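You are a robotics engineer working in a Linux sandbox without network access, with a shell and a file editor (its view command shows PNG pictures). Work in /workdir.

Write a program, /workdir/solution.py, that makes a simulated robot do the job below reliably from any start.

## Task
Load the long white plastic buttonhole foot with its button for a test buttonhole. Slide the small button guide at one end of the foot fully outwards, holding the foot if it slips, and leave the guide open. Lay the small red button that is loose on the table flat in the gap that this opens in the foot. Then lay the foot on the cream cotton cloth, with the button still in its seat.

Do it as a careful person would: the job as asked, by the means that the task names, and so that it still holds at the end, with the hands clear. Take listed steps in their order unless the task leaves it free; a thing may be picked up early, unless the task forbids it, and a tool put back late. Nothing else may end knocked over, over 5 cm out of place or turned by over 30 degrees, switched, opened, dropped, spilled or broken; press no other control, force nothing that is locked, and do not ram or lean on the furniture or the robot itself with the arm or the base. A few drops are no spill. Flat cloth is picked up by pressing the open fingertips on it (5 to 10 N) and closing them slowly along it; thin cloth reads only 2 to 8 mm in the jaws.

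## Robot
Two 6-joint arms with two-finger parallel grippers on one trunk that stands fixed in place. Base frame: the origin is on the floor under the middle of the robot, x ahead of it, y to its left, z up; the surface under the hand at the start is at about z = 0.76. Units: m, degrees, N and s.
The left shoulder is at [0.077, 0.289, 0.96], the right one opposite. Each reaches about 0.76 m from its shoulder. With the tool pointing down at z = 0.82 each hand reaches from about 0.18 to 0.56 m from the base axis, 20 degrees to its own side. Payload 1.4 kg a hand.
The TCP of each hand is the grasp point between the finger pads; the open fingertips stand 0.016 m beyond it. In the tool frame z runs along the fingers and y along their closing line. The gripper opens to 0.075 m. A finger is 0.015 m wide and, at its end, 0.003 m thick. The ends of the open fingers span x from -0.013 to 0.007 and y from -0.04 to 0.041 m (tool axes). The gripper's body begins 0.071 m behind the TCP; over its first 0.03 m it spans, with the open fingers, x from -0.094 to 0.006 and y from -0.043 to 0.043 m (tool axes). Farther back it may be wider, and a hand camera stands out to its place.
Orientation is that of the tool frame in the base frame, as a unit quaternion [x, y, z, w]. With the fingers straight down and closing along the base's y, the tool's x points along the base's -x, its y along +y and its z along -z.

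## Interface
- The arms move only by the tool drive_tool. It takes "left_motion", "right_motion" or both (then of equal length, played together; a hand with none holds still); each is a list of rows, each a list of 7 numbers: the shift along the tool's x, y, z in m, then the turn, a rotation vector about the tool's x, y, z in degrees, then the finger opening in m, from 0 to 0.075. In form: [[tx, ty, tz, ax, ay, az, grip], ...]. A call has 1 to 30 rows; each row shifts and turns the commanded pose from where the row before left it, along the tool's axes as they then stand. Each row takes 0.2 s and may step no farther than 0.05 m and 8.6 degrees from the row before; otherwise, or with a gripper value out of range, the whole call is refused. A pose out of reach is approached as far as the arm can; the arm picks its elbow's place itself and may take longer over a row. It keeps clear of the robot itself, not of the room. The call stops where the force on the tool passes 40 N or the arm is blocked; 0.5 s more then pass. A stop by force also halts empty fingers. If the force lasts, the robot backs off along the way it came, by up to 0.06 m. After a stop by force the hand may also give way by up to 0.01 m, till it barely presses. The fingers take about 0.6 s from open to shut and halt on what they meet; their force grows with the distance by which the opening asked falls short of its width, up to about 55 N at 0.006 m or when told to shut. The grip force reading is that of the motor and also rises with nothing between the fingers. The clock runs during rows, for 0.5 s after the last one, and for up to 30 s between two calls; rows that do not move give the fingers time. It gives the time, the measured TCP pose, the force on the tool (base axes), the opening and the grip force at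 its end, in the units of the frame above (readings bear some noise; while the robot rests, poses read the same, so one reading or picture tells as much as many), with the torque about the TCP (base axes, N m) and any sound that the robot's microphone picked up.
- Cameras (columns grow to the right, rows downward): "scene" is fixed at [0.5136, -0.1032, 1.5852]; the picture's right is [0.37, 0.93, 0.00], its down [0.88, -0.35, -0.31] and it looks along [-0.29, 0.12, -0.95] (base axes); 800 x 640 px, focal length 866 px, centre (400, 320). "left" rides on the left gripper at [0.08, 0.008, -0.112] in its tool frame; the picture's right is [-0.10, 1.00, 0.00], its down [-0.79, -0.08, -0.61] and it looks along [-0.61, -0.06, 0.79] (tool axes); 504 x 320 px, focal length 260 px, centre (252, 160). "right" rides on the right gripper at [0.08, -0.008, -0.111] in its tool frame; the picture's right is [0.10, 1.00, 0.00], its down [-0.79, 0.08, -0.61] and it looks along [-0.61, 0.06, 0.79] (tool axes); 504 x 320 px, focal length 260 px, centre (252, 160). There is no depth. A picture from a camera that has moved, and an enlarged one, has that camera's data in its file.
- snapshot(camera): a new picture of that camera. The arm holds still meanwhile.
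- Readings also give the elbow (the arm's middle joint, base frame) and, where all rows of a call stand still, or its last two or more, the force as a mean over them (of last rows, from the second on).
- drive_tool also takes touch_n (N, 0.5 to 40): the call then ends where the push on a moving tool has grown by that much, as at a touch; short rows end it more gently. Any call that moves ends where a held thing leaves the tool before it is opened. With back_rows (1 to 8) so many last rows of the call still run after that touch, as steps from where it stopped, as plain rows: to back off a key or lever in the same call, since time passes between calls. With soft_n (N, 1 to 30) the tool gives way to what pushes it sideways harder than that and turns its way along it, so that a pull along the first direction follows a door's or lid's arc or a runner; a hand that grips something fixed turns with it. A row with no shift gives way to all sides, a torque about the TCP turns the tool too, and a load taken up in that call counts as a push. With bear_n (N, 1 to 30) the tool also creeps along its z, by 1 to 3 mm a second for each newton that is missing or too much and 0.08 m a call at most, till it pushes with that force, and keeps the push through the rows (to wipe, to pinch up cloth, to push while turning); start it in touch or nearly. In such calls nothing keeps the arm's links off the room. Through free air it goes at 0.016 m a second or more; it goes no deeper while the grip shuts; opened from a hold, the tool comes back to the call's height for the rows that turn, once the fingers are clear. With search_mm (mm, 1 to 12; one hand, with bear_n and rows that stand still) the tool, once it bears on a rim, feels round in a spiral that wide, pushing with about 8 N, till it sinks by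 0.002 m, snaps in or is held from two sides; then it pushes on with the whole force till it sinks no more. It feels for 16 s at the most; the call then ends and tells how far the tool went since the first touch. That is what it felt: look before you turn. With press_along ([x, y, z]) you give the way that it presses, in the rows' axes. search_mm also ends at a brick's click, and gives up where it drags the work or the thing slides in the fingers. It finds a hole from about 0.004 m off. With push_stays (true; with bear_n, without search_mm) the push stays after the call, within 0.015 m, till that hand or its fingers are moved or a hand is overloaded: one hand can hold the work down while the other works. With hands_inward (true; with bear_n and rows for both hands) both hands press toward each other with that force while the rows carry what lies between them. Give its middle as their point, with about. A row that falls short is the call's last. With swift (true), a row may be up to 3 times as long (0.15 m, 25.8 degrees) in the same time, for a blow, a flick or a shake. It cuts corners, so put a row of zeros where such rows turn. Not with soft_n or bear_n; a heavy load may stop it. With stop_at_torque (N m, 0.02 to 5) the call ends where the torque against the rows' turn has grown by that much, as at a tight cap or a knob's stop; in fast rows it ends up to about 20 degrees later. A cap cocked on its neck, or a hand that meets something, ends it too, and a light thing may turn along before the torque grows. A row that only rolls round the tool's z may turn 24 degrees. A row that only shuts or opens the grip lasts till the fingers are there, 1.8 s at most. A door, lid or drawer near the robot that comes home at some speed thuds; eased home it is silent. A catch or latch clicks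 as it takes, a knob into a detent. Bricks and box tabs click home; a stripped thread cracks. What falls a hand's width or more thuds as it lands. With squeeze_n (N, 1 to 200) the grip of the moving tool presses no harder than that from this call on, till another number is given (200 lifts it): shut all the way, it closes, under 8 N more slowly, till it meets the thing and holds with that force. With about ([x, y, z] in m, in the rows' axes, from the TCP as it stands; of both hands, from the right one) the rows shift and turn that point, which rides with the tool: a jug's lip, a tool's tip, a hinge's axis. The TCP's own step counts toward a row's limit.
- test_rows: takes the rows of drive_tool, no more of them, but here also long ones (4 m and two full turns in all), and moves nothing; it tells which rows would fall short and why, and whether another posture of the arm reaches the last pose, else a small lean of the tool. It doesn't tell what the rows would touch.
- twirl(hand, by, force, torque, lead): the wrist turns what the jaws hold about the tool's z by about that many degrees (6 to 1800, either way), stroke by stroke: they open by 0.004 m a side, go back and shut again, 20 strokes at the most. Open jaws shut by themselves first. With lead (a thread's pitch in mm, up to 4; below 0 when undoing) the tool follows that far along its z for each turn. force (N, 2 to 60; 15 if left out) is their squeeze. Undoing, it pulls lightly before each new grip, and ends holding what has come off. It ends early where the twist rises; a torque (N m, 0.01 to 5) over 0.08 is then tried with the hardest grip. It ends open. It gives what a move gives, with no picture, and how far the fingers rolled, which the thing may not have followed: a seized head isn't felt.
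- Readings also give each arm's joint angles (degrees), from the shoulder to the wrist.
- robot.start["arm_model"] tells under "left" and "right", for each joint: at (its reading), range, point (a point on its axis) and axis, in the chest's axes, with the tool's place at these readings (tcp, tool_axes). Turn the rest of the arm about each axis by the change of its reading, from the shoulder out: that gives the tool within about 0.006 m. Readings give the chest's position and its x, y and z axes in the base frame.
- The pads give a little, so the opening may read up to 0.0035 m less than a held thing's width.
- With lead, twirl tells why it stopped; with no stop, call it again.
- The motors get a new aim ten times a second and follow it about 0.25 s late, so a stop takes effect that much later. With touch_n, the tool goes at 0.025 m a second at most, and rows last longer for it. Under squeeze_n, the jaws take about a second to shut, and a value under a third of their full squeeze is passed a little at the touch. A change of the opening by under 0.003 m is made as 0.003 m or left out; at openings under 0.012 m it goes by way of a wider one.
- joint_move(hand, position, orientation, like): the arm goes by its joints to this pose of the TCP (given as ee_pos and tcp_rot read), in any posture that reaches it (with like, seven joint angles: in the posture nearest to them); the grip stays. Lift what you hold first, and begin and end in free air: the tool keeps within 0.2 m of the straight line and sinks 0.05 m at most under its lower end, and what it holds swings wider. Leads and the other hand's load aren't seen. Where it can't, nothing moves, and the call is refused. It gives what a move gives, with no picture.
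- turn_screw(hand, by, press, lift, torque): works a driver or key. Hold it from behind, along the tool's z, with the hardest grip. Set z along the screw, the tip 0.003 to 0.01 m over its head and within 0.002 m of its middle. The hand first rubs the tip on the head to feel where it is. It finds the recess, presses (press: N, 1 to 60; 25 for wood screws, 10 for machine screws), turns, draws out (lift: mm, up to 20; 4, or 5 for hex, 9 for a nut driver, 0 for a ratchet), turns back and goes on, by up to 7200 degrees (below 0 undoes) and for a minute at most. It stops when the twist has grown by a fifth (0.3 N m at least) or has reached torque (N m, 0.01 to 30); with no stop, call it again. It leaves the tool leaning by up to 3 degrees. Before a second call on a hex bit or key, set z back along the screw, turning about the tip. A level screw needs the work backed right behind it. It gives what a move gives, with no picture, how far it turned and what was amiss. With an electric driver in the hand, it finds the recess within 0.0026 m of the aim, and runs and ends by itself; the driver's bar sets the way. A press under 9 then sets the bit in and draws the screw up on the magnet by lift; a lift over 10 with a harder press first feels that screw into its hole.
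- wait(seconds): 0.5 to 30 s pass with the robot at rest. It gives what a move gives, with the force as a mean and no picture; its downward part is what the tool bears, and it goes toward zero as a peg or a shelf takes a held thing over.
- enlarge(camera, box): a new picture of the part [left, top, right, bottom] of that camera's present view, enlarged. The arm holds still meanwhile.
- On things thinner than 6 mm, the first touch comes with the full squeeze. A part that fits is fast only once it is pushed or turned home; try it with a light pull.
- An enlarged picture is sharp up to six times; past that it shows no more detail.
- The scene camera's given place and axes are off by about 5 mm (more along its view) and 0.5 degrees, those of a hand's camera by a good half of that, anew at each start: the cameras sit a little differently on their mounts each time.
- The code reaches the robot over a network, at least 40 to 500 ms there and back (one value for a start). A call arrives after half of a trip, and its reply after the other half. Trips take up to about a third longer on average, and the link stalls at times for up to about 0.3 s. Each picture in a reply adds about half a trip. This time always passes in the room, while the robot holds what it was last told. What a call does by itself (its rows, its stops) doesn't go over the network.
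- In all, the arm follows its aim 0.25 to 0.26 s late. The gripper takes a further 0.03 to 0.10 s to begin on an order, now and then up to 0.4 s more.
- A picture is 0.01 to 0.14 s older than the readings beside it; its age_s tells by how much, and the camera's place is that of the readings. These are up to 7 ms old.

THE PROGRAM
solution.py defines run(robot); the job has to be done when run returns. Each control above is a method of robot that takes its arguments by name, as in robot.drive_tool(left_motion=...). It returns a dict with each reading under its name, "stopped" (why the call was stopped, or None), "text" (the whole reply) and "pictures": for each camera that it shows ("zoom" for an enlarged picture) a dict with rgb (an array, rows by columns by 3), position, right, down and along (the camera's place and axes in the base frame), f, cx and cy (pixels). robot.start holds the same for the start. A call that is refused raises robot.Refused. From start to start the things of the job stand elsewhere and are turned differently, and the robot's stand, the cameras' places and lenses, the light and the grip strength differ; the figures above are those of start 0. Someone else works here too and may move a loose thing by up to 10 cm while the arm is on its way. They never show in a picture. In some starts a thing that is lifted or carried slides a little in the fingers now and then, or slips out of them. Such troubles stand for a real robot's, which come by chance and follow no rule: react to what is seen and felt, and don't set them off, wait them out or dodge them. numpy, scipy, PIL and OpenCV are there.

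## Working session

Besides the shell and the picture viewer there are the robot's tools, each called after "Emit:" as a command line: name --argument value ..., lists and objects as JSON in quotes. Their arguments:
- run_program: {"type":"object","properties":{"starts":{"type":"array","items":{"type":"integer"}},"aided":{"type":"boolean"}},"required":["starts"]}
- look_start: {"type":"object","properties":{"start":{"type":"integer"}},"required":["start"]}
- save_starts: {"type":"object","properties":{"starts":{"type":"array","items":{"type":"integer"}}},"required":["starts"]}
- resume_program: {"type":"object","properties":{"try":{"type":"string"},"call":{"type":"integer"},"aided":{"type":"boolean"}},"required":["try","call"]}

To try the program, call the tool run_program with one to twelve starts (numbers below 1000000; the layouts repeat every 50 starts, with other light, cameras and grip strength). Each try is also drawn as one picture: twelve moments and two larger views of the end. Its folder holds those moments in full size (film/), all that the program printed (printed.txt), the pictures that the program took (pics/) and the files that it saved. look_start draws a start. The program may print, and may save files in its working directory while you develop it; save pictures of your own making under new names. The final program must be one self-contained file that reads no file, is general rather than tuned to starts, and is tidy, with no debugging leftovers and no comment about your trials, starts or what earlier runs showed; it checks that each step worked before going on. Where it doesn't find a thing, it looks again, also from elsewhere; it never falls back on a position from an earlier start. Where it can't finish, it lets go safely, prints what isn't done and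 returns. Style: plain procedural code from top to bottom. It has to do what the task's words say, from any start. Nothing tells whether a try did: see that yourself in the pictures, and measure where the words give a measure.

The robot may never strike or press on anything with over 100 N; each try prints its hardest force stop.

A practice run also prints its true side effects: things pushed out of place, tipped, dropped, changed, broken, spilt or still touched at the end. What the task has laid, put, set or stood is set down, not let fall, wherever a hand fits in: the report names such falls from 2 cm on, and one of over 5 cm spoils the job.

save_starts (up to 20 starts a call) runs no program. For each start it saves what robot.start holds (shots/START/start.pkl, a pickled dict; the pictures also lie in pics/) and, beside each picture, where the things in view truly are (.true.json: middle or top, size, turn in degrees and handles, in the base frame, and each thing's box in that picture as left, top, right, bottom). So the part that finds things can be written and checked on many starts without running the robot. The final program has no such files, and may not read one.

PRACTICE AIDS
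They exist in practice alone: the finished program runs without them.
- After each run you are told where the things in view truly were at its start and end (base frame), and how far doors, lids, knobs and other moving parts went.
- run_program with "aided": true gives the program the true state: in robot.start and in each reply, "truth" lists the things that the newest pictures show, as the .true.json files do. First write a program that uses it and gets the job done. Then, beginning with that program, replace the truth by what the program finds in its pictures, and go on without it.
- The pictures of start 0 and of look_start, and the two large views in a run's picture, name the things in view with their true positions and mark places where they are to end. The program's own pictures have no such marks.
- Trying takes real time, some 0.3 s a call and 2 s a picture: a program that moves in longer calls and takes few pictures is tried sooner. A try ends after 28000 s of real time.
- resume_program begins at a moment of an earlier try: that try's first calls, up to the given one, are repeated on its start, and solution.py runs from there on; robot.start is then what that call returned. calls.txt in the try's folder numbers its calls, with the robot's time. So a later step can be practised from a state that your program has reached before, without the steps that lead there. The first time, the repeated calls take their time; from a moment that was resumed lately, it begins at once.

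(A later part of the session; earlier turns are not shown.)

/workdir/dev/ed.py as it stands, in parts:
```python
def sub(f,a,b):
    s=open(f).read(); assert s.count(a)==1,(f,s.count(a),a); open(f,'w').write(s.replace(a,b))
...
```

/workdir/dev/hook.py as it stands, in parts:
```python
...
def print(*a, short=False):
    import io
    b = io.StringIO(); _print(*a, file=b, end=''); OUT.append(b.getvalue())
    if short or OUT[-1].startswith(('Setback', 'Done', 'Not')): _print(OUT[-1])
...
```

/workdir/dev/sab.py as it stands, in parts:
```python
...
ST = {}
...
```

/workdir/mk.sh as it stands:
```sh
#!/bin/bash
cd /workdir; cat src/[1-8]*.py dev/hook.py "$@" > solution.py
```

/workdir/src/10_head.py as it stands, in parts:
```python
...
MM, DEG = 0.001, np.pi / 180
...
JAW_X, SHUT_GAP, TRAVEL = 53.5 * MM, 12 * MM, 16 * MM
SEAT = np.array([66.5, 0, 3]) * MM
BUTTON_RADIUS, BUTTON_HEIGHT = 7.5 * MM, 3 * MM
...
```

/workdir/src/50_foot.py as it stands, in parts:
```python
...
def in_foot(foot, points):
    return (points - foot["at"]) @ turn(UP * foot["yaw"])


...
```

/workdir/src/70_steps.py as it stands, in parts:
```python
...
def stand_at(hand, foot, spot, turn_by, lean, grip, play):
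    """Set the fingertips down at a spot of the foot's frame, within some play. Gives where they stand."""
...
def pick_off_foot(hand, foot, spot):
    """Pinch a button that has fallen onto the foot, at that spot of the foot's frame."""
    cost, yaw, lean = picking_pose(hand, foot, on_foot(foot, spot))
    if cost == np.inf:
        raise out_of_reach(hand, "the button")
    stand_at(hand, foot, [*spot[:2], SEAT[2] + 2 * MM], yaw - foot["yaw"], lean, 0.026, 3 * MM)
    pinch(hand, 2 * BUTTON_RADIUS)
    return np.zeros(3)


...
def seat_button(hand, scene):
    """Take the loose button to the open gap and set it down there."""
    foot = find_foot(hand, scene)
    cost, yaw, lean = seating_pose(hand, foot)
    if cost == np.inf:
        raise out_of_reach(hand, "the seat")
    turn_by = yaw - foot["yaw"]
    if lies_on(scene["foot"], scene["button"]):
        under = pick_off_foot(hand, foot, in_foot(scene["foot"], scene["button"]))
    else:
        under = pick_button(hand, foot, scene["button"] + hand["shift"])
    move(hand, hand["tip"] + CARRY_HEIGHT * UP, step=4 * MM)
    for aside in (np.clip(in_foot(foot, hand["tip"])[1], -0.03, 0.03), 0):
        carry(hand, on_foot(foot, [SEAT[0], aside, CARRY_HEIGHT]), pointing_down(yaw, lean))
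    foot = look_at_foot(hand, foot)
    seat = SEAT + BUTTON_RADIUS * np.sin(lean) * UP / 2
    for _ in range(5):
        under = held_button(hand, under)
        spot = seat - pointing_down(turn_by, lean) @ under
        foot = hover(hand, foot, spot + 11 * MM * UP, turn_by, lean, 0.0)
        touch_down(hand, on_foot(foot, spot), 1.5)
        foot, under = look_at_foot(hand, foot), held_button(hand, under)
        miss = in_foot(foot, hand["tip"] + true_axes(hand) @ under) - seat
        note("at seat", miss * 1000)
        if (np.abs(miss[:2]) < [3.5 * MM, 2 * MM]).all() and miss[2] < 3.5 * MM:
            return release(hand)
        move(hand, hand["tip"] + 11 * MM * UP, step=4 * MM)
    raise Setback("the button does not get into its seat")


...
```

```bash
cd /workdir; cat src/50_foot.py src/60_survey.py; cat dev/hook.py dev/sab.py dev/lib.py dev/ed.py sm.py
```

```text
# ---------------------------------------------------------------- measuring the foot

def outline(boxes, eye):
    """Points on the outline of a set of boxes as seen from the eye: box, point, outward normal."""
    found = []
    for index, box in enumerate(boxes):
        for a in range(3):
            i, j = (a + 1) % 3, (a + 2) % 3
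            steps = np.arange(box[a, 0] + 1.2 * MM, box[a, 1] - 1.2 * MM, 0.7 * MM)
            for si, sj in itertools.product((0, 1), (0, 1)):
                if ((eye[i] > box[i, si]) == si) == ((eye[j] > box[j, sj]) == sj):
                    continue
                points, outward = np.zeros((len(steps), 3)), np.zeros(3)
                points[:, a], points[:, i], points[:, j] = steps, box[i, si], box[j, sj]
                outward[i], outward[j] = si - 0.5, sj - 0.5
                normals = np.cross(np.eye(3)[a], points - eye)
                normals *= (np.sign(normals @ outward) / np.linalg.norm(normals, axis=1))[:, None]
                found.append(np.column_stack([np.full(len(steps), index), points, normals]))
    found = np.vstack(found)
    for beside in (0.2 * MM, 1 * MM):
        ray = found[:, 1:4] + beside * found[:, 4:] - eye
        reach = (boxes - eye[:, None]) / (ray[:, None, :, None] + 1e-12)
        found = found[(reach.min(3).max(2) >= reach.max(3).min(2)).all(1)]
    return found[:, 0].astype(int), found[:, 1:4], found[:, 4:]


def find_edges(picture, image, points, normals, reach):
    """The bright-to-dark edge nearest each point, along its normal: pixel, direction, usable."""
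    pixels = project(picture, points)
    across = project(picture, points + 0.1 * MM * normals) - pixels
    scale = np.linalg.norm(across, axis=1)
    across /= scale[:, None]
    span = max(2.5, reach / (0.1 * MM) * np.median(scale))
    steps = np.arange(-span - 1.5, span + 1.6, 0.5)
    probes = pixels[:, None] + steps[:, None] * across[:, None] - 0.5
    profiles = map_coordinates(image, [probes[..., 1], probes[..., 0]], order=1, mode="nearest")
    fall = -2 * gaussian_filter1d(profiles, 1.6, axis=1, order=1)
    # An edge that ends in the dark is favoured over the crease above a shaded side face.
    merit = fall * np.exp(-0.5 * (steps / span) ** 2) / (gaussian_filter1d(profiles, 1.6, axis=1) + 20) ** 2
    is_peak = (fall >= np.roll(fall, 1, 1)) & (fall >= np.roll(fall, -1, 1))
    peak = (is_peak * merit).argmax(1).clip(1, len(steps) - 2)
    before, top, after = (fall[np.arange(len(peak)), peak + k] for k in (-1, 0, 1))
    offset = steps[peak] + 0.25 * np.clip(
        (before - after) / np.minimum(before - 2 * top + after, -1e-6), -2, 2)
    return pixels + offset[:, None] * across, across, is_visible(picture, pixels, 4), top > 5


def on_foot(foot, points):
    """Points of the foot's own frame in the base frame."""
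    return foot["at"] + np.asarray(points) @ turn(UP * foot["yaw"]).T


def in_foot(foot, points):
    return (points - foot["at"]) @ turn(UP * foot["yaw"])


def distance_from(foot, points):
    """How far each point lies outside the plan of the open foot."""
    return (np.abs(in_foot(foot, points)[:, :2] - [FOOT_MIDDLE, 0.002]) - [0.071, 0.012]).max(1)


def fit_foot(picture, image, foot, pivot, tilt_trust, doubts):
    """Fit the foot's outline to a picture, from a guess whose height and slide are off by doubts.

    The picture may be tilted about the pivot. The result tells that tilt, how far it can be
    trusted, and the share of the outline of the frame and of the guide that the picture bears out.
    """
    picture = dict(picture, hidden=picture.get("hidden", 0) | cv2.dilate(red_mask(picture["rgb"]),
                                                                         np.ones((7, 7))))
    guess = np.array([*foot["at"], foot["yaw"], foot["slide"], 0, 0, 0])
    weights = np.diag(1 / np.array([0.01, 0.01, doubts[0], 3 * DEG, doubts[1], 1, 1, 0.15]))
    weights[5:7, 5:7] = np.linalg.cholesky(tilt_trust).T

    def axes_and_origin(state):
        tilt = turn([*state[5:7], 0])
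        return tilt @ turn(UP * state[3]), pivot + tilt @ (state[:3] - pivot)

    def misses(state):
        axes, origin = axes_and_origin(state)
        moved = points + np.outer(on_guide, [state[4] - slide, 0, 0])
        return ((project(picture, moved @ axes.T + origin) - edges) * across).sum(1) + state[7]

    state = guess
    for reach in np.array([3, 2, 1, 0.7]) * MM:
        (axes, origin), slide = axes_and_origin(state), state[4]
        box, points, normals = outline(foot_boxes(slide), axes.T @ (picture["position"] - origin))
        on_guide = box >= len(FRAME_BOXES)
        edges, across, visible, sharp = find_edges(picture, image, points @ axes.T + origin,
                                                   normals @ axes.T, reach)
        if (visible & sharp).sum() < 40:
            return None
        scale = picture["f"] / np.linalg.norm(picture["position"] - origin)
        for _ in range(2):
            weight = visible * sharp / (1 + (misses(state) / (0.3 * reach * scale)) ** 2) ** 0.5
            result = least_squares(
                lambda s: np.r_[misses(s) * weight / (0.8 * MM * scale), weights @ (s - guess)],
                state, x_scale=[MM, MM, MM, DEG, MM, DEG, DEG, 0.3], max_nfev=8)
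            state = result.x
    borne = sharp & (np.abs(misses(state)) < 0.5 * MM * scale)
    shares = [((borne & part).sum() + 5) / (part.sum() + 10)
              for part in (visible & ~on_guide, visible & on_guide)]
    spread = np.linalg.inv(result.jac.T @ result.jac)[5:7, 5:7]
    return {"at": state[:3], "yaw": state[3], "slide": state[4], "tilt": np.r_[state[5:7], 0],
            "tilt_trust": np.linalg.inv(spread + np.eye(2) * (0.5 * DEG) ** 2),
            "frame_share": shares[0], "guide_share": shares[1]}


def fit_button(picture, guess, doubt):
    """Fit the button's outline to the red patch nearest a guess of its underside's middle.

    Its height is off by doubt. Gives its place, or None if there is no such patch.
    """
    outlines = [contour[:, 0] + 0.5 for contour in cv2.findContours(
        red_mask(picture["rgb"]), cv2.RETR_EXTERNAL, cv2.CHAIN_APPROX_NONE)[0]]
    radius = BUTTON_RADIUS * picture["f"] / np.linalg.norm(guess - picture["position"])
    outlines = [o for o in outlines if 0.6 < cv2.minEnclosingCircle(np.float32(o))[1] / radius < 1.4]
    if not outlines:
        return None
    patch = min(outlines, key=lambda o: np.linalg.norm(o.mean(0) - project(picture, guess)))
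    ways = np.array([heading(angle) for angle in np.arange(0, 360, 5) * DEG])
    rims = np.vstack([ways * BUTTON_RADIUS + UP * share * BUTTON_HEIGHT for share in (0.1, 0.9)])
    extents = (patch @ ways[:, :2].T).max(0) + 0.5

    def misses(state):
        model = (project(picture, state[:3] + rims) @ ways[:, :2].T).max(0)
        return (model - extents) / radius + state[3]

    ray = rays(picture, patch.mean(0))
    start = picture["position"] + ray * (guess[2] - picture["position"][2]) / ray[2]
    state = least_squares(lambda s: np.r_[misses(s) / 0.03, (s[2] - guess[2]) / doubt, s[3] / 0.03],
                          np.r_[start, 0], loss="soft_l1", x_scale=[MM, MM, MM, 0.03]).x
    return state[:3] if np.percentile(np.abs(misses(state)), 70) + abs(state[3]) / 3 < 0.1 else None


# ---------------------------------------------------------------- surveying the table

def best_fit(fits, frame_share=0.6, guide_share=0.4):
    """Of some fits of the foot the one that its picture bears out best, or None if none is sound."""
    sound = [foot for foot in fits
             if foot and foot["frame_share"] > frame_share and foot["guide_share"] > guide_share]
    return max(sound, key=lambda foot: foot["frame_share"] + foot["guide_share"] / 3, default=None)


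def search_foot(picture, centre, yaws, slides, pivot, tilt_trust):
    """Match the foot's plan, then fit its outline to the best matches. Gives the foot, or None."""
    doubts = (6 * MM, 6 * MM if len(slides) > 1 else 0.1 * MM)
    return best_fit(fit_foot(picture, image, {"at": at, "yaw": yaw, "slide": slide}, pivot, tilt_trust, doubts)
                    for image in foot_images(picture, centre)
                    for score, at, yaw, slide in match_foot(picture, image, centre, 0.04, yaws, slides)[:2]
                    if score > 0.35)


def overview(robot, hand, whole=None, points=None, border=0):
    """A picture of the scene camera, or else of a hand's: whole, or enlarged round some points."""
    if hand:
        picture = hand_picture(hand, None if whole is None else points + hand["shift"], border)
        return dict(picture, position=picture["position"] - hand["shift"])
    if whole is None:
        return robot.snapshot(camera="scene")["pictures"]["scene"]
    return enlarge(robot, "scene", whole, points, border)


def on_table(picture, point):
    """Where the line of sight through a point meets the table."""
    ray = point - picture["position"]
    return picture["position"] + ray * (TABLE - picture["position"][2]) / ray[2]


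def survey_foot(robot, hand, whole, cloth):
    """The foot, measured in an enlarged picture, and where a button lies in its gap; or None."""
    yaws = np.arange(0, 180, 6) * DEG
    matches = match_foot(whole, whole["rgb"][..., 2], WORK_MIDDLE, WORK_HALF, yaws, [TRAVEL / 2])
    if cloth:
        zoom = overview(robot, hand, whole, [cloth["at"] + 0.11 * heading(2 * yaw) for yaw in yaws])
        matches += match_foot(zoom, foot_images(zoom, cloth["at"])[-1], cloth["at"], 0.08, yaws, [TRAVEL / 2])
    tried = []
    for score, at, yaw, _ in sorted(matches, key=lambda match: -match[0]):
        if score < 0.3 or len(tried) == 4 or any(np.linalg.norm(at - place) < 0.02 for place in tried):
            continue
        tried.append(at)
        zoom = overview(robot, hand, whole, at + np.outer([-0.11, 0.11], heading(yaw)), 25)
        foot = search_foot(zoom, at, yaw + np.array([-6, -3, 0, 3, 6, 174, 177, 180, 183, 186]) * DEG,
                           np.linspace(0, TRAVEL, 5), at, np.eye(2) / ((3 if hand else 1) * DEG) ** 2)
        if foot:
            return dict(foot, at=on_table(zoom, foot["at"]), slide=max(foot["slide"], 0.0), raw=foot["slide"],
                        button=button_in_gap(zoom, foot), seat_shown=shows_seat(zoom, foot, 0.014))
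    return None


def shows_seat(picture, foot, margin):
    """Whether the picture takes in the foot's seat and a margin round it."""
    ring = [SEAT + margin * heading(angle) for angle in np.arange(0, 360, 45) * DEG]
    return is_visible(picture, project(picture, on_foot(foot, ring)), 1).all()


def button_in_gap(picture, foot):
    """The place, in the foot's frame, of a button that lies between the jaws; or None."""
    button = fit_button(picture, on_foot(foot, SEAT), 0.5 * MM)
    if button is None:
        return None
    x, y, z = in_foot(foot, button)
    room = SHUT_GAP + foot["slide"] - 2 * BUTTON_RADIUS
    between = abs(x - JAW_X - BUTTON_RADIUS - room / 2) < room / 2 + 0.7 * MM
    return np.array([x, y, z]) if between and abs(y) < 9 * MM else None


def survey_button(robot, hand, whole, cloth, foot):
    """The place of the loose red button, which unlike those in the dish has little round it; or None."""
    points, clutter = cluttered(whole)
    clutter &= ~is_over_cloth(cloth, points, -0.012) & (distance_from(foot, points) > 5 * MM)
    for place in sorted(red_spots(whole), key=lambda spot: np.linalg.norm(spot - foot["at"])):
        if clutter[np.abs(np.linalg.norm(points - place, axis=1) - 0.024) < 0.012].mean() < 0.35:
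            zoom = overview(robot, hand, whole, [place])
            view, _, _ = top_view(zoom, zoom["rgb"], place + 2 * MM * UP, 4.5 * MM, 0.5 * MM)
            red, _, blue = np.median(view, axis=(0, 1))
            if blue < 0.5 * red and fit_button(zoom, place, 3 * MM) is not None:
                return place
    return None


def survey(robot, hands):
    """The cloth, the foot and the button: by the scene camera, and failing that by the hands'."""
    cloth = foot = None
    scene_picture = overview(robot, None)
    for hand, ahead in [(None, 0), *itertools.product(hands, (0.09, -0.07))]:
        if hand and not watch(hand, WORK_MIDDLE + [ahead, 0.05 * SIDE[hand["name"]], 0], 0.17, 15 * DEG):
            continue
        whole, button = overview(robot, hand) if hand else scene_picture, None
        cloth = cloth or find_cloth(whole)
        seen = survey_foot(robot, hand, whole, cloth)
        foot = foot or seen
        complete = cloth and seen and seen["seat_shown"]
        if complete and seen["button"] is None:
            button = survey_button(robot, hand, whole, cloth, seen)
        if hand:
            park(hand)
        if complete and (button is not None or seen["button"] is not None):
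            return {"picture": scene_picture, "cloth": cloth,
                    "foot": dict(seen, at=foot["at"], yaw=foot["yaw"]),
                    "button": None if button is None else on_foot(foot, in_foot(seen, button))}
    raise Setback(f"the {'cloth' if not cloth else 'foot' if not foot else 'button'} is not in sight")




import pickle, sys, atexit
np.set_printoptions(precision=1, suppress=True, linewidth=200)
LOG, OUT = [], []
_print = print
def print(*a, short=False):
    import io
    b = io.StringIO(); _print(*a, file=b, end=''); OUT.append(b.getvalue())
    if short or OUT[-1].startswith(('Setback', 'Done', 'Not')): _print(OUT[-1])
def hs(hand): return {k: (v.copy() if hasattr(v, 'copy') else v) for k, v in hand.items() if k not in ('robot', 'lens')}
def note(*a): print(*a); LOG.append(('note', a))
def note_grip(h):
    print('  grip', CUR['n'], h['grip'], 'gap', h['gap'], h['tip']*1000, CUR['t'])
def note_look(h): hand_picture(h); print('  pic', CUR['n'], 'tip', h['tip']*1000, 'gap', h['gap'])
def note_scene(s):
    f = s['foot']
    print('SCENE foot', f['at']*1000, 'yaw %.1f slide %.1f shares %.2f %.2f' % (wrap(f['yaw'])/DEG, f['raw']*1000, f['frame_share'], f['guide_share']), 'button', None if s['button'] is None else s['button']*1000, 'in gap', None if f['button'] is None else f['button']*1000, 'cloth', s['cloth']['at']*1000, '%.0f %.2f' % (s['cloth']['yaw']/DEG, s['cloth']['score']))
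_look, _hp, _fb, _run, _ff = look_at_foot, hand_picture, fit_button, run, fit_foot
def hand_picture(hand, points=None, border=36):
    p = _hp(hand, points, border); LOG.append(('pic', hs(hand), p, CUR.get('truth'), CUR.get('n'))); return p
def fit_button(picture, guess, doubt):
    b = _fb(picture, guess, doubt); LOG.append(('button', picture, guess, doubt, b)); return b
def look_at_foot(hand, foot, from_above=False):
    f = _look(hand, foot, from_above); LOG.append(('foot', f, from_above))
    print('  look', CUR['n'], hand['name'][0], 'tip in foot', in_foot(f, hand['tip'])*1000, 'moved', (f['at']-foot['at'])*1000, 'slide %.1f sh %.2f %.2f' % (f['slide']*1000, f['frame_share'], f['guide_share']), 'skew', hand['skew'][:2]/DEG)
    return f
CUR = {'n': 0}
class Spy:
    def __init__(s, r): s.r = r; s.start = r.start; s.Refused = r.Refused
    def __getattr__(s, k):
        def call(**kw):
            CUR['n'] += 1
            x = getattr(s.r, k)(**kw)
            CUR['t'] = x.get('clock')
            if x.get('truth') and x.get('pictures'): CUR['truth'] = x['truth']
            if x.get('pictures') and kw.get('camera') == 'scene': LOG.append(('scene', x['pictures'], x.get('truth'), CUR['n']))
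            if k == 'drive_tool':
                n = 'left' if 'left_motion' in kw else 'right'
                LOG.append(('drive', n, CUR['n'], x[n+'_ee_pos'], x[n+'_tcp_rot'], x[n+'_ft_force'], x[n+'_finger_gap'], len(kw[n+'_motion'])))
                extra = [l for l in x['text'].split('\n') if not l.startswith(('left', 'right', 'chest', 'clock')) or 'reach' in l]
                if extra: print('  TEXT', CUR['n'], extra, short=True)
            return x
        return call
def run(robot):
    try: _run(Spy(robot))
    finally:
        open('full.txt', 'w').write('\n'.join(OUT) + '\n'); pickle.dump(LOG, open('log.pkl', 'wb'))

SAB = {(0.358, -0.03): (0, 11, 1), (0.377, 0.022): (-32, 0, 6), (0.286, -0.048): (-10, 0, 7), (0.335, -0.031): (-70, 1, 5), (0.352, -0.001): 'blind', (0.329, 0.037): (2, -17, 0), (0.337, -0.056): 'short', (0.482, 0.129): None}
_release, _look2, _overview, _run2, _set_grip, _survey = release, look_at_foot, overview, run, set_grip, survey
ST = {}
def look_at_foot(hand, foot, from_above=False):
    ST['foot'] = _look2(hand, foot, from_above); return ST['foot']
def release(hand):
    if isinstance(ST.get('sab'), tuple) and 0.01 < hand['gap'] < 0.016:
        d = np.array(ST.pop('sab')) * MM; t = hand['tip'] + turn(UP * ST['foot']['yaw']) @ d
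        move(hand, hand['tip'] + 0.012 * UP, step=0.004); move(hand, t + 0.01 * UP, step=0.006); settle(hand, t + 0.01 * UP); touch_down(hand, t, 1.5)
        print('Setback SABOTAGE', d * 1000)
    if ST.get('sab') == 'short' and hand['gap'] > 0.018: ST.pop('sab')
    _release(hand)
def set_grip(hand, grip, squeeze=200):
    if ST.get('sab') == 'short' and grip in (0.021, 0.024): grip = 0.02
    _set_grip(hand, grip, squeeze)
def survey(robot, hands):
    s = _survey(robot, hands)
    if ST.get('sab') == 'short' and s['foot']['slide'] > 0.01: s['foot']['slide'] = 0.0146
    return s
def overview(robot, hand, whole=None, points=None, border=0):
    p = _overview(robot, hand, whole, points, border)
    if ST.get('sab') == 'blind' and not hand: p = dict(p, rgb=p['rgb'] * 0 + 40)
    return p
def run(robot):
    global ROUNDS
    ROUNDS = 10
    f = [t for t in robot.start['truth'] if t['name'] == 'white buttonhole foot'][0]['centre']
    ST['sab'] = SAB[min(SAB, key=lambda k: np.hypot(k[0] - f[0], k[1] - f[1]))]
    _run2(robot)
import glob, pickle, sys, json, time
exec(''.join(open(f).read() for f in sorted(glob.glob('/workdir/src/[1-8]*.py'))))
np.set_printoptions(precision=2, suppress=True, linewidth=200)
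from PIL import Image
def thing(r, name):
    r = r['truth'] if isinstance(r, dict) else r
    return [t for t in r if t['name']==name]
def loadpic(f):
    d=json.load(open(f.replace('.png','.json')))
    d={k:(np.array(v) if isinstance(v,list) else v) for k,v in d.items()}
    d['rgb']=np.array(Image.open(f).convert('RGB')); return d
def log(run): return pickle.load(open(f'/workdir/runs/{run}/log.pkl','rb'))
def draw_foot(p, f, k=1):
    im=cv2.resize(p['rgb'],None,fx=k,fy=k,interpolation=cv2.INTER_CUBIC); R=turn(UP*f['yaw'])
    _,pts,_=outline(foot_boxes(f['slide']),R.T@(p['position']-f['at']))
    for u in project(p,on_foot(f,pts))*k: cv2.circle(im,(int(u[0]),int(u[1])),0,(0,255,0),-1)
    return im
def sheet(ims,cols,w,out='/workdir/pics/a.png'):
    ims=[cv2.resize(i,(w,round(w*i.shape[0]/i.shape[1])),interpolation=cv2.INTER_AREA) for i in ims]; h=max(i.shape[0] for i in ims)
    rows=-(-len(ims)//cols); S=np.zeros((rows*h,cols*w,3),np.uint8)
    for n,i in enumerate(ims): S[n//cols*h:n//cols*h+i.shape[0],n%cols*w:n%cols*w+w]=i
    Image.fromarray(S).save(out)
def pics(L): return {e[4]:e for e in L if e[0]=='pic'}
def scenes(L): return {e[3]:{k:(np.array(v) if isinstance(v,list) else v) for k,v in list(e[1].values())[0].items()} for e in L if e[0]=='scene'}
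def drives(L,lo,hi):
    for e in L:
        if e[0]=='drive' and lo<=e[2]<=hi:
            ax=Rotation.from_quat(e[4]).as_matrix(); tip=np.array(e[3])+ax@TIP
            print(e[2],e[1][0],'rows',e[7],'tip',tip*1000,'joints',joints_for(e[1],tip,ax)/DEG,'F',np.array(e[5]),'gap',e[6])
def truths(L,lo,hi):
    for e in L:
        if e[0]=='pic': n,tr=e[4],e[3]
        elif e[0]=='scene': n,tr=e[3],e[2]
        else: continue
        if not tr or not lo<=n<=hi: continue
        f=thing(tr,'white buttonhole foot'); s=thing(tr,'button seat'); g=thing(tr,'button guide plate')
        if not f or not s: continue
        b=min(thing(tr,'small button'),key=lambda b:np.linalg.norm(np.array(b['centre'])-s[0]['top']),default=None)
        F=dict(at=np.array(s[0]['top']),yaw=(f[0]['yaw']+90)*DEG)
        print(' T',n,'foot',f[0]['centre'],f[0]['yaw'],'tilt',f[0]['tilt'],'guide',g and g[0]['now'],'btn',b and (in_foot(F,np.array(b['centre']))*1000,b['tilt']))
def sub(f,a,b):
    s=open(f).read(); assert s.count(a)==1,(f,s.count(a),a); open(f,'w').write(s.replace(a,b))
H,A,E,C,F,V,S,R=['src/%s.py'%n for n in ('10_head','20_arm','30_see','40_close','50_foot','60_survey','70_steps','80_run')]
import sys,glob,re
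for d in sorted(glob.glob('/workdir/runs/%s_*'%sys.argv[1])):
    t=open(d+'/full.txt').read().split('\n')
    lifts=[l for l in t if l.startswith("  lift")]
    sh=[(float(m.group(1)),float(m.group(2))) for l in t for m in [re.search(r' sh (\S+) (\S+)',l)] if m]
    sc=[l for l in t if l.startswith('SCENE')]
    gaps=[re.search(r'in gap (None|\[.*?\])',l).group(1) for l in sc]
    print(d.split('/')[-1],'looks',len(sh),'min sh %.2f %.2f'%(min(s[0] for s in sh),min(s[1] for s in sh)),'slides',[re.search(r'slide (\S+)',l).group(1) for l in sc],'btn',[g for g in gaps if g!='None'])
    print('    ',' | '.join(re.sub(r' +',' ',l) for l in t if l.startswith(('in gap','at ','straddle','carry','held N'))))
```

```bash
cd /workdir; ls runs/021_start151; cut -c1-200 runs/021_start151/full.txt | head -150
```

```text
calls.txt
film
film.png
full.txt
log.pkl
pics
printed.txt
solution.py
SCENE foot [379.2  16.  760. ] yaw -53.6 slide -0.2 shares 0.99 0.95 button [367.  123.6 760. ] in gap None cloth [523. -21. 760.] 0 0.92
  look 17 r tip in foot [24.5  8.9 54.7] moved [-5.   4.3  3.8] slide 0.0 sh 0.90 0.92 skew [-2.9 -0.3]
  look 19 r tip in foot [ 3.5  6.2 59. ] moved [ 0.2 -0.7 -1.2] slide 0.0 sh 0.98 0.91 skew [-2.2 -0.2]
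  look 22 r tip in foot [58.4  1.4 33.8] moved [ 1.2 -0.5 -0.1] slide 0.0 sh 0.98 0.89 skew [-2.2 -0.2]
  look 32 r tip in foot [60.3  0.4 11.3] moved [-1.   1.2  0.5] slide 0.0 sh 0.98 0.89 skew [-2.2 -0.2]
  sank 0.29999999999996696
  look 37 r tip in foot [60.1  0.6  2.8] moved [-1.2 -0.2 -0. ] slide 0.0 sh 0.97 0.89 skew [-2.2 -0.2]
in gap [ 0.6  0.6 -0.2]
  grip 38 0.008 gap 0.0081 [408.7 -28.9 766.1] 44.1
  grip 39 0.013 gap 0.013 [408.8 -28.8 766.1] 45.5
  grip 40 0.017 gap 0.017 [408.8 -28.8 766.1] 47.1
  grip 41 0.021 gap 0.0205 [408.9 -28.7 766.1] 48.5
  grip 42 0.024 gap 0.0211 [408.9 -28.7 766.1] 49.9
SCENE foot [374.5  21.8 760. ] yaw -54.1 slide 15.8 shares 0.99 0.97 button [367.  123.6 760. ] in gap None cloth [523. -21. 760.] 0 0.92
  look 60 l tip in foot [28.6 -7.7 54. ] moved [-2.9  7.9  4.1] slide 16.0 sh 0.97 0.96 skew [-2.4 -1.6]
  look 62 l tip in foot [18.9  6.1 59.3] moved [ 2.1  0.  -1.7] slide 16.0 sh 0.94 0.94 skew [-2.3 -1.5]
  sank 2.9948818697489443
  sank 0.20067166120785185
at button [-3.9 -0.   0. ]
  sank 0.09970556995408941
at button [-1.4  0.1 -0. ]
  grip 81 0.0 gap 0.0143 [363.3 133.5 760.3] 99.8
  grip 82 0.0 gap 0.0143 [363.3 133.5 760.3] 101.3
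  look 86 l tip in foot [65.2  5.6 11.8] moved [-3.9 -3.6  1.4] slide 16.0 sh 0.98 0.93 skew [-2.3 -1.5]
held [-1.9  0.  -0.3] 0.0143
  look 95 l tip in foot [65.7 -0.8 14.5] moved [ 0.3  0.8 -0.2] slide 16.0 sh 0.98 0.93 skew [-2.3 -1.5]
  sank 0.7019482752819162
  look 98 l tip in foot [64.3 -0.7  2.3] moved [ 0.2  1.5 -0.3] slide 16.0 sh 0.98 0.42 skew [-2.3 -1.5]
held [-2.2 -0.1 -0.3] 0.0143
at seat [-0.1 -0.7 -0.5]
  sank 2.7068568011331395
  sank 1.7070954404232452
  sank 1.000000000000112
  sank 0.09999999999998899
Setback SABOTAGE [-32.   0.   6.]
  lift 0.19999999999997708
  lift 0.4000000000000661
  lift 0.5000000000000551
  lift 0.5034526777419881
  lift 0.6034526777419771
  lift 0.6034526777419771
  lift 1.5056262035733061
SCENE foot [374.2  22.3 760. ] yaw -54.0 slide 15.5 shares 0.99 0.96 button [389.2  -2.  760. ] in gap None cloth [523. -21. 760.] 0 0.92
  look 133 r tip in foot [16.5  8.7 58.6] moved [-0.8 -0.2  0.8] slide 16.0 sh 0.87 0.95 skew [-2.7 -0.3]
  look 135 r tip in foot [ 5.8  6.9 59.1] moved [-0.1  0.1 -0.8] slide 16.0 sh 0.98 0.93 skew [-2.2 -0.2]
  look 137 r tip in foot [26.9 -2.7 29. ] moved [ 2.  -0.8  0.4] slide 16.0 sh 0.97 0.94 skew [-2.2 -0.2]
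  look 142 r tip in foot [29.1 -2.5 13.2] moved [-0.   0.4  0.2] slide 16.0 sh 0.98 0.94 skew [-2.2 -0.2]
  sank -0.3006078078087171
  look 148 r tip in foot [29.4  0.3  8.9] moved [-1.8  1.6 -0.3] slide 16.0 sh 0.98 0.91 skew [-2.2 -0.2]
straddle [0.9 2.5 3.9]
  look 154 r tip in foot [29.3 -2.8 12.7] moved [-0.1  0.4  0.5] slide 16.0 sh 0.98 0.94 skew [-2.2 -0.2]
  sank -0.20217521852172737
  look 160 r tip in foot [28.1 -0.7  9. ] moved [ 0.3 -0.6 -0.5] slide 16.0 sh 0.98 0.91 skew [-2.2 -0.2]
straddle [-0.4  1.4  4. ]
  look 170 r tip in foot [28.3 -3.2 13.5] moved [-0.5 -0.1  0.2] slide 16.0 sh 0.98 0.94 skew [-2.2 -0.2]
  sank -0.4003514033971145
  look 176 r tip in foot [27.9 -0.1  9.7] moved [0.4 0.1 0.1] slide 16.0 sh 0.99 0.91 skew [-2.2 -0.2]
straddle [-0.6  2.   4.7]
  look 184 r tip in foot [28.  -2.9 13.5] moved [ 0.6 -0.6 -0.2] slide 16.0 sh 0.98 0.94 skew [-2.2 -0.2]
  sank -0.3006722264772277
  look 190 r tip in foot [27.9 -0.3  8.6] moved [-0.2 -0.2  0. ] slide 16.0 sh 0.98 0.94 skew [-2.2 -0.2]
straddle [-0.6  1.8  3.6]
Setback: the fingertips do not get down at the foot
SCENE foot [374.   22.2 760. ] yaw -54.2 slide 15.8 shares 0.99 0.96 button [389.1  -2.3 760. ] in gap None cloth [523. -21. 760.] 0 0.92
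  look 201 r tip in foot [16.3  9.2 58.6] moved [ 1.8 -0.2  1.3] slide 16.0 sh 0.86 0.94 skew [-2.5 -0.1]
  look 203 r tip in foot [ 4.4  7.7 58.5] moved [-1.6  0.3 -0.6] slide 16.0 sh 0.98 0.94 skew [-2.2 -0.1]
  look 205 r tip in foot [25.7 -3.6 28.3] moved [ 2.  -0.8 -0.1] slide 16.0 sh 0.97 0.91 skew [-2.2 -0.1]
  look 214 r tip in foot [30.1 -2.2 12.9] moved [-1.4  1.5  0.1] slide 16.0 sh 0.98 0.96 skew [-2.2 -0.1]
  look 216 r tip in foot [30.  -2.1 13. ] moved [-0.9  0.4  0.2] slide 16.0 sh 0.99 0.95 skew [-2.2 -0.1]
  look 218 r tip in foot [28.9 -2.2 13.1] moved [-0.   0.2  0.2] slide 16.0 sh 0.98 0.92 skew [-2.2 -0.1]
  sank -0.30036679414979783
  look 224 r tip in foot [27.9 -0.2  8.9] moved [ 0.5 -1.8 -0.5] slide 16.0 sh 0.98 0.93 skew [-2.2 -0.1]
straddle [-0.8  1.9  3.9]
  look 230 r tip in foot [28.5 -3.2 12.6] moved [ 0.5 -0.1 -0.1] slide 16.0 sh 0.98 0.95 skew [-2.2 -0.1]
  sank 0.9944592736310653
  look 234 r tip in foot [28.5 -2.3  6.3] moved [-0.9 -0.   0. ] slide 16.0 sh 0.99 0.92 skew [-2.2 -0.1]
straddle [-0.2 -0.1  1.3]
  grip 235 0.0 gap 0.0 [383.6   1.1 770.3] 275.4
  grip 236 0.0 gap 0.0 [383.6   1.1 770.3] 276.8
Setback: the fingers closed on nothing, or on the wrong thing
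SCENE foot [375.1  17.7 760. ] yaw -55.6 slide 15.8 shares 0.99 0.97 button [392.6  -7.3 760. ] in gap None cloth [523. -21. 760.] 0 0.92
  look 247 r tip in foot [15.2  9.7 58.9] moved [ 2.  -1.1  0.8] slide 16.0 sh 0.90 0.94 skew [-2.5 -0.2]
  look 249 r tip in foot [ 4.5  7.4 59. ] moved [-1.9  1.3 -1.8] slide 16.0 sh 0.99 0.92 skew [-2.1  0. ]
  look 251 r tip in foot [29.   0.4 28.3] moved [ 1.7 -0.3  1.3] slide 16.0 sh 0.98 0.94 skew [-2.1  0. ]
  look 258 r tip in foot [31.3 -1.1 12.1] moved [0.3 0.9 0.3] slide 16.0 sh 0.97 0.95 skew [-2.1  0. ]
  look 261 r tip in foot [30.9  1.5 14. ] moved [-0.8 -0.6 -0.5] slide 16.0 sh 0.99 0.95 skew [-2.1  0. ]
  sank -0.5003985811244949
  look 267 r tip in foot [30.1  5.3 10.3] moved [-0.4 -0.3 -0.2] slide 16.0 sh 0.99 0.94 skew [-2.1  0. ]
straddle [-0.5  5.   5.3]
  look 278 r tip in foot [31.6  1.4 12.7] moved [-1.1  0.8  0.1] slide 16.0 sh 0.98 0.94 skew [-2.1  0. ]
  look 284 r tip in foot [30.2  0.  14. ] moved [ 0.2 -0.6  0. ] slide 16.0 sh 0.98 0.94 skew [-2.1  0. ]
  sank -0.30085935730395086
  look 290 r tip in foot [29.8  2.7  8.6] moved [-0.4  0.4 -0.2] slide 16.0 sh 0.99 0.94 skew [-2.1  0. ]
straddle [-0.7  2.4  3.6]
  look 293 r tip in foot [30.   0.8 15.3] moved [ 0.  -0.8 -0.4] slide 16.0 sh 0.98 0.94 skew [-2.1  0. ]
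  sank -0.200000000000089
  look 299 r tip in foot [29.8  2.1  8.6] moved [ 0.6 -0.5  0.7] slide 16.0 sh 0.98 0.94 skew [-2.1  0. ]
straddle [-0.7  1.8  3.6]
  look 309 r tip in foot [30.6 -0.9 11.5] moved [-0.5  0.6  0.1] slide 16.0 sh 0.97 0.94 skew [-2.1  0. ]
  sank -0.4002785097554362
  look 315 r tip in foot [30.1  3.   8.5] moved [-0.7  0.  -0.5] slide 16.0 sh 0.99 0.94 skew [-2.1  0. ]
straddle [-0.5  2.7  3.5]
Setback: the fingertips do not get down at the foot
SCENE foot [374.   16.5 760. ] yaw -55.8 slide 15.8 shares 0.99 0.96 button [391.7  -8.4 760. ] in gap None cloth [523. -21. 760.] 0 0.92
  look 325 r tip in foot [13.8  9.8 57.9] moved [ 0.8 -1.1  1. ] slide 16.0 sh 0.89 0.95 skew [-2.5 -0.1]
  look 327 r tip in foot [ 4.5  8.3 57.3] moved [-1.2  0.5 -0.7] slide 16.0 sh 0.98 0.93 skew [-2.2  0. ]
  look 329 r tip in foot [28.2 -0.3 28.7] moved [ 2.  -0.1  0.5] slide 16.0 sh 0.97 0.96 skew [-2.2  0. ]
  look 333 r tip in foot [31.3  0.7 11.9] moved [-0.1  0.4  0.5] slide 16.0 sh 0.98 0.95 skew [-2.2  0. ]
  sank -0.3000074321494184
  look 339 r tip in foot [30.8  1.7  8.5] moved [-1.2  0.6 -0.4] slide 16.0 sh 0.98 0.91 skew [-2.2  0. ]
straddle [0.3 1.2 3.5]
  look 343 r tip in foot [31.   0.7 14.4] moved [-0.   0.2 -0.1] slide 16.0 sh 0.98 0.95 skew [-2.2  0. ]
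  sank -0.5012803801101029
  look 349 r tip in foot [31.1 -0.3  8.5] moved [-0.4  0.6  0.1] slide 16.0 sh 0.98 0.94 skew [-2.2  0. ]
straddle [ 0.6 -0.8  3.5]
  look 356 r tip in foot [30.2  1.5 12.3] moved [ 0.2 -0.7 -0. ] slide 16.0 sh 0.98 0.95 skew [-2.2  0. ]
  sank -0.4011572880515679
  look 362 r tip in foot [30.2  2.3  9.3] moved [0.1 0.  0.3] slide 16.0 sh 0.99 0.94 skew [-2.2  0. ]
straddle [-0.4  1.8  4.3]
  look 369 r tip in foot [30.   1.  12.6] moved [ 0.4 -0.6 -0.3] slide 16.0 sh 0.99 0.94 skew [-2.2  0. ]
  sank -0.300000000000078
  look 375 r tip in foot [29.8  1.7  8.6] moved [ 0.5  0.  -0.1] slide 16.0 sh 0.98 0.91 skew [-2.2  0. ]
straddle [-0.7  1.1  3.6]
Setback: the fingertips do not get down at the foot
SCENE foot [374.   16.7 760. ] yaw -56.0 slide 15.8 shares 0.98 0.96 button [391.4  -8.4 760. ] in gap None cloth [523. -21. 760.] 0 0.92
  look 386 r tip in foot [16.4 10.  59.2] moved [0.8 0.4 1.2] slide 16.0 sh 0.90 0.94 skew [-2.4 -0.1]
  look 388 r tip in foot [ 3.2  7.7 57.2] moved [-0.7  0.2 -0.8] slide 16.0 sh 0.99 0.93 skew [-2.2  0. ]
  look 390 r tip in foot [29.8 -1.  27.1] moved [ 1.9 -0.5  0.4] slide 16.0 sh 0.98 0.94 skew [-2.2  0. ]
  look 394 r tip in foot [30.7  0.5 13.5] moved [-0.1 -0.2  0. ] slide 16.0 sh 0.99 0.95 skew [-2.2  0. ]
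  sank -0.09980395917530416
  look 400 r tip in foot [31.1  0.7  8.4] moved [-0.6  0.7 -0.4] slide 16.0 sh 0.98 0.92 skew [-2.2  0. ]
straddle [0.5 0.3 3.4]
  look 409 r tip in foot [31.   0.4 11.6] moved [-0.9  0.7  0.5] slide 16.0 sh 0.99 0.92 skew [-2.2  0. ]
  sank -0.0014014441502840924
  look 415 r tip in foot [30.1  2.2  8.5] moved [ 0.2  0.1 -0.5] slide 16.0 sh 0.98 0.95 skew [-2.2  0. ]
straddle [-0.4  1.8  3.5]
  look 420 r tip in foot [29.9  1.1 14. ] moved [-0.4 -0.3 -0.3] slide 16.0 sh 0.99 0.94 skew [-2.2  0. ]
  sank -0.300000000000078
  look 426 r tip in foot [29.8  2.1  8.6] moved [-0.   0.2  0.1] slide 16.0 sh 0.98 0.94 skew [-2.2  0. ]
straddle [-0.7  1.7  3.6]
  look 428 r tip in foot [30.1  0.1 13.3] moved [-0.2 -0.3  0.7] slide 16.0 sh 0.98 0.94 skew [-2.2  0. ]
  sank -0.09964837696285755
  look 434 r tip in foot [29.8  2.   8.4] moved [ 0.9 -0.8 -0.8] slide 16.0 sh 0.99 0.94 skew [-2.2  0. ]
straddle [-0.7  1.6  3.4]
Setback: the fingertips do not get down at the foot
SCENE foot [373.4  16.2 760. ] yaw -56.3 slide 15.8 shares 0.99 0.96 button [390.9  -8.9 760. ] in gap None cloth [523. -21. 760.] 0 0.92
  look 445 r tip in foot [14.8  9.4 57. ] moved [ 1.4 -1.3  0.6] slide 16.0 sh 0.90 0.94 skew [-2.6 -0.1]
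  look 447 r tip in foot [ 3.3  7.  57.5] moved [-1.6  1.1 -0.8] slide 16.0 sh 0.98 0.93 skew [-2.3 -0. ]
  look 449 r tip in foot [29.  -1.1 25.8] moved [ 1.2 -0.1  0.5] slide 16.0 sh 0.98 0.94 skew [-2.3 -0. ]
  look 456 r tip in foot [30.   0.4 13.5] moved [ 0.5 -0.2  0.1] slide 16.0 sh 0.98 0.94 skew [-2.3 -0. ]
```

```bash
cd /workdir; grep -v "look\|sank\|lift" runs/021_start156/full.txt | cut -c1-170 | head -50; cat runs/021_start156/printed.txt | tail -20
```

```text
SCENE foot [345.2 -50.2 760. ] yaw 119.5 slide -0.0 shares 0.99 0.94 button [411.7  14.  760. ] in gap None cloth [523. -63. 760.] 0 0.92
in gap [-0.4 -0.6 -0.5]
  grip 29 0.008 gap 0.008 [313.5 -13.1 764.2] 33.1
  grip 30 0.013 gap 0.0129 [313.3 -12.9 764.2] 34.7
  grip 31 0.017 gap 0.0171 [313.3 -13.1 764.2] 36.1
  grip 32 0.02 gap 0.0199 [313.4 -13.2 764.2] 37.5
  grip 33 0.02 gap 0.0199 [313.4 -13.2 764.2] 38.9
SCENE foot [348.5 -56.9 760. ] yaw 119.3 slide 15.9 shares 0.99 0.97 button [411.8  13.9 760. ] in gap None cloth [523. -63. 760.] 0 0.92
at button [-1.2  0.7 -0. ]
  grip 57 0.0 gap 0.0143 [408.3  -3.1 761.7] 70.5
  grip 58 0.0 gap 0.0143 [408.4  -3.1 761.7] 71.9
held [-1.4  0.   0.1] 0.0143
held [-1.7  0.   0.1] 0.0143
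at seat [-0.3 -0.7 -0.7]
SCENE foot [348.5 -57.1 760. ] yaw 119.4 slide 15.8 shares 0.99 0.96 button None in gap [65.3 -1.7  3. ] cloth [523. -63. 760.] 0 0.92
carry 0.0 0.026000000000000002 0 7
straddle [ 1.   0.2 -0.8]
  grip 111 0.0 gap 0.0206 [333.5 -55.4 760.7] 134.2
  grip 112 0.0 gap 0.0206 [333.5 -55.4 760.7] 135.6
  pic 114 tip [331.5 -56.4 774.5] gap 0.0206
  pic 116 tip [503.6 -67.6 779. ] gap 0.0206
  pic 120 tip [512.  -73.8 760.2] gap 0.0206
  pic 132 tip [509.4 -75.9 787.5] gap 0.0322
SCENE foot [534.3 -73.4 760. ] yaw 142.1 slide 15.9 shares 0.99 0.96 button None in gap [65.5 -2.4  3. ] cloth [523. -63. 760.] 0 0.88
Done.
Done.
```

```bash
cd /workdir; cat > /tmp/e.py <<'EOF'
exec(open('dev/ed.py').read())
sub(S,'''    stand_at(hand, foot, [*spot[:2], SEAT[2] + 2 * MM], yaw - foot["yaw"], lean, 0.026, 3 * MM)
''','''    if spot[0] < JAW_X - BUTTON_RADIUS:        # sunk between the rails, beside the sliding tab
        stand_at(hand, foot, [spot[0], 0, 1 * MM], yaw - foot["yaw"], lean, 0.021, 3 * MM)
    else:
        stand_at(hand, foot, [*spot[:2], 5 * MM], yaw - foot["yaw"], lean, 0.026, 3 * MM)
''')
sub(S,'''    for aside in (np.clip(in_foot(foot, hand["tip"])[1], -0.03, 0.03), 0):
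''','''    # The button comes in from the side, so that it would drop on the table and not on the foot.
    for aside in (np.copysign(0.025, in_foot(foot, hand["tip"])[1]), 0):
''')
sub('dev/sab.py','''    if ST.get('sab') == 'short' and s['foot']['slide'] > 0.01: s['foot']['slide'] = 0.0146
''','''    if ST.get('sab') == 'short' and s['foot']['button'] is not None: s['foot']['slide'] = 0.013; ST.pop('sab'); print('Setback SABOTAGE short')
''')
sub('dev/sab.py','''    if ST.get('sab') == 'short' and hand['gap'] > 0.018: ST.pop('sab')
''','')
sub('dev/sab.py','ROUNDS = 10','ROUNDS = 8')
EOF
python3 /tmp/e.py; ./mk.sh dev/sab.py
```

```text
(no output)
```

Emit:
run_program --starts '[201,206]' --aided true

```text
start 201: the program ran to its end; ended at 770 s after 552 calls; force stops 0; side effects: none; picture: runs/022_start201/film.png
truly, at the start (base frame, m): button guide plate middle [0.409, -0.024, 0.763], slid to 0.012 (shut 0.012, open 0.028); small button middle [0.364, 0.129, 0.761], turned -89.0 degrees; button seat top [0.414, -0.032, 0.763], turned -144.0 degrees; white buttonhole foot middle [0.377, 0.022, 0.764], turned -144.0 degrees; cotton sample piece middle [0.52, -0.018, 0.76], its own corners [[0.441, 0.047, 0.761], [0.447, -0.081, 0.76], [0.594, -0.08, 0.761], [0.588, 0.048, 0.76]], 100% lying open; buttonhole foot carriage middle [0.36, 0.041, 0.762], slid to -0.0 (shut 0.0, open 0.034); cloth offcut middle [0.489, 0.168, 0.761], its own corners [[0.448, 0.193, 0.76], [0.48, 0.13, 0.76], [0.529, 0.142, 0.76], [0.497, 0.205, 0.76]], 100% lying open; lint brush middle [0.449, 0.258, 0.763], turned -78.0 degrees; thimble middle [0.53, 0.265, 0.771], turned -90.0 degrees; tailors chalk middle [0.569, 0.122, 0.763], turned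 -64.0 degrees; small button middle [0.641, 0.165, 0.765], turned -11.0 degrees; small button middle [0.46, -0.122, 0.761], turned -27.0 degrees; large button middle [0.644, 0.201, 0.765], turned -55.0 degrees; small button middle [0.661, 0.194, 0.765], turned -51.0 degrees; large button middle [0.663, 0.212, 0.765], turned -31.0 degrees; button dish middle [0.67, 0.21, 0.771], turned -90.0 degrees
truly, at the end (base frame, m): button guide plate middle [0.405, -0.038, 0.763], slid to 0.0279 (shut 0.012, open 0.028); small button middle [0.381, -0.007, 0.765], turned -116.0 degrees; button seat top [0.401, -0.034, 0.763], turned -147.0 degrees; white buttonhole foot middle [0.367, 0.022, 0.764], turned -147.0 degrees; cotton sample piece middle [0.52, -0.018, 0.76], its own corners [[0.441, 0.047, 0.761], [0.447, -0.081, 0.76], [0.594, -0.08, 0.761], [0.588, 0.048, 0.76]], 100% lying open; lint brush middle [0.449, 0.258, 0.763], turned -78.0 degrees; spare bobbin middle [0.525, -0.275, 0.766], turned -52.0 degrees; thimble middle [0.53, 0.265, 0.771], turned -90.0 degrees; creased cotton piece middle [0.528, 0.531, 0.773], its own corners [[0.423, 0.663, 0.774], [0.417, 0.42, 0.783], [0.617, 0.406, 0.774], [0.627, 0.649, 0.773]], 100% lying open; pressing board middle [0.525, 0.535, 0.766], turned -90.0 degrees; zigzag presser foot middle [0.515, -0.215, 0.763], turned -90.0 degrees; cloth offcut middle [0.489, 0.168, 0.761], its own corners [[0.448, 0.193, 0.76], [0.48, 0.13, 0.76], [0.529, 0.142, 0.76], [0.497, 0.205, 0.76]], 100% lying open; small button middle [0.46, -0.122, 0.761], turned -27.0 degrees; sewing machine middle [0.642, -0.42, 0.937], turned -90.0 degrees; accessory tray middle [0.621, -0.296, 0.812], slid to 0.0 (shut 0.0, open 0.1); buttonhole foot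 carriage middle [0.351, 0.043, 0.762], slid to -0.0 (shut 0.0, open 0.034)
truly, parts that move: button guide plate slides from 12 (shut) to 28 (open) mm: 12 at the start, 12 to 28 on the way, 27.9 at the end; buttonhole foot carriage slides from 0 (shut) to 34 (open) mm: -0 at the start, -0.1 to 0.1 on the way, -0 at the end; reverse key slides from 0 (shut) to 3 (open) mm: -0 at the start, -0 to -0 on the way, -0 at the end; presser foot lever turns from 0 (shut) to 55 (open) degrees: 0.8 at the start, 0.8 to 0.8 on the way, 0.8 at the end; accessory tray slides from 0 (shut) to 100 (open) mm: 0 at the start, 0 to 0 on the way, 0 at the end
Setback SABOTAGE [-32.   0.   6.]
Setback: the fingertips do not get down at the foot
Setback: the fingertips do not get down at the foot
Setback: the fingertips do not get down at the foot
Setback: the fingertips do not get down at the foot
Setback: the fingertips do not get down at the foot
Setback: the fingertips do not get down at the foot
Not done: seat the button; lay the foot on the cloth

start 206: the program ran to its end; ended at 458 s after 369 calls; force stops 0; side effects: none; picture: runs/022_start206/film.png
truly, at the start (base frame, m): button guide plate middle [0.311, -0.007, 0.763], slid to 0.012 (shut 0.012, open 0.028); small button middle [0.406, 0.01, 0.761], turned -161.0 degrees; button seat top [0.307, 0.002, 0.763], turned 29.0 degrees; white buttonhole foot middle [0.337, -0.056, 0.764], turned 29.0 degrees; cotton sample piece middle [0.52, -0.068, 0.76], its own corners [[0.441, -0.003, 0.761], [0.447, -0.131, 0.76], [0.594, -0.13, 0.761], [0.588, -0.003, 0.76]], 100% lying open; buttonhole foot carriage middle [0.352, -0.077, 0.762], slid to -0.0 (shut 0.0, open 0.034); small button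 middle [0.46, -0.172, 0.761], turned -27.0 degrees; lint brush middle [0.449, 0.208, 0.763], turned -78.0 degrees; cloth offcut middle [0.489, 0.117, 0.761], its own corners [[0.448, 0.143, 0.76], [0.48, 0.08, 0.76], [0.529, 0.092, 0.76], [0.497, 0.155, 0.76]], 100% lying open; zigzag presser foot middle [0.514, -0.265, 0.763], turned -90.0 degrees; thimble middle [0.53, 0.215, 0.771], turned -90.0 degrees; large button middle [0.565, -0.165, 0.761], turned -77.0 degrees; tailors chalk middle [0.569, 0.072, 0.763], turned -64.0 degrees; spare bobbin middle [0.525, -0.325, 0.766], turned -52.0 degrees; reverse key middle [0.587, -0.375, 0.972], slid to -0.0 (shut 0.0, open 0.003); start and stop key middle [0.587, -0.375, 0.946], slid to -0.0 (shut 0.0, open 0.003)
truly, at the end (base frame, m): button guide plate middle [0.477, -0.032, 0.764], slid to 0.027 (shut 0.012, open 0.028); small button middle [0.479, -0.034, 0.765], turned -4.0 degrees; button seat top [0.481, -0.035, 0.764], turned 52.0 degrees; white buttonhole foot middle [0.531, -0.077, 0.765], turned 52.0 degrees; cotton sample piece middle [0.521, -0.068, 0.76], its own corners [[0.444, -0.002, 0.761], [0.448, -0.13, 0.76], [0.595, -0.13, 0.761], [0.591, -0.003, 0.76]], 100% lying open; lint brush middle [0.449, 0.208, 0.763], turned -78.0 degrees; start and stop key middle [0.587, -0.375, 0.946], slid to -0.0 (shut 0.0, open 0.003); spare bobbin middle [0.525, -0.325, 0.766], turned -52.0 degrees; reverse key middle [0.587, -0.375, 0.972], slid to -0.0 (shut 0.0, open 0.003); zigzag presser foot middle [0.514, -0.265, 0.763], turned -90.0 degrees; creased cotton piece middle [0.528, 0.481, 0.773], its own corners [[0.423, 0.613, 0.774], [0.417, 0.37, 0.783], [0.617, 0.356, 0.774], [0.627, 0.599, 0.773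]], 100% lying open; pressing board middle [0.525, 0.485, 0.766], turned -90.0 degrees; small button middle [0.46, -0.172, 0.761], turned -27.0 degrees; thimble middle [0.53, 0.215, 0.771], turned -90.0 degrees; bobbin cover latch middle [0.619, -0.371, 0.847], slid to -0.0 (shut 0.0, open 0.003); bobbin cover middle [0.623, -0.401, 0.847], turned -90.0 degrees
truly, parts that move: button guide plate slides from 12 (shut) to 28 (open) mm: 12 at the start, 12 to 28 on the way, 27 at the end; buttonhole foot carriage slides from 0 (shut) to 34 (open) mm: -0 at the start, -0.1 to 0.1 on the way, 0 at the end; reverse key slides from 0 (shut) to 3 (open) mm: -0 at the start, -0 to -0 on the way, -0 at the end; start and stop key slides from 0 (shut) to 3 (open) mm: -0 at the start, -0 to -0 on the way, -0 at the end; bobbin cover latch slides from 0 (shut) to 3 (open) mm: -0 at the start, -0 to -0 on the way, -0 at the end
Setback SABOTAGE short
  TEXT 162 ['stopped in row 14 (right hand): the held thing left the tool; the commanded pose is now the measured one']
Setback: the right arm stopped: stopped in row 14 (right hand): the held thing left the tool; the commanded pose is now the measured one
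Done.
```

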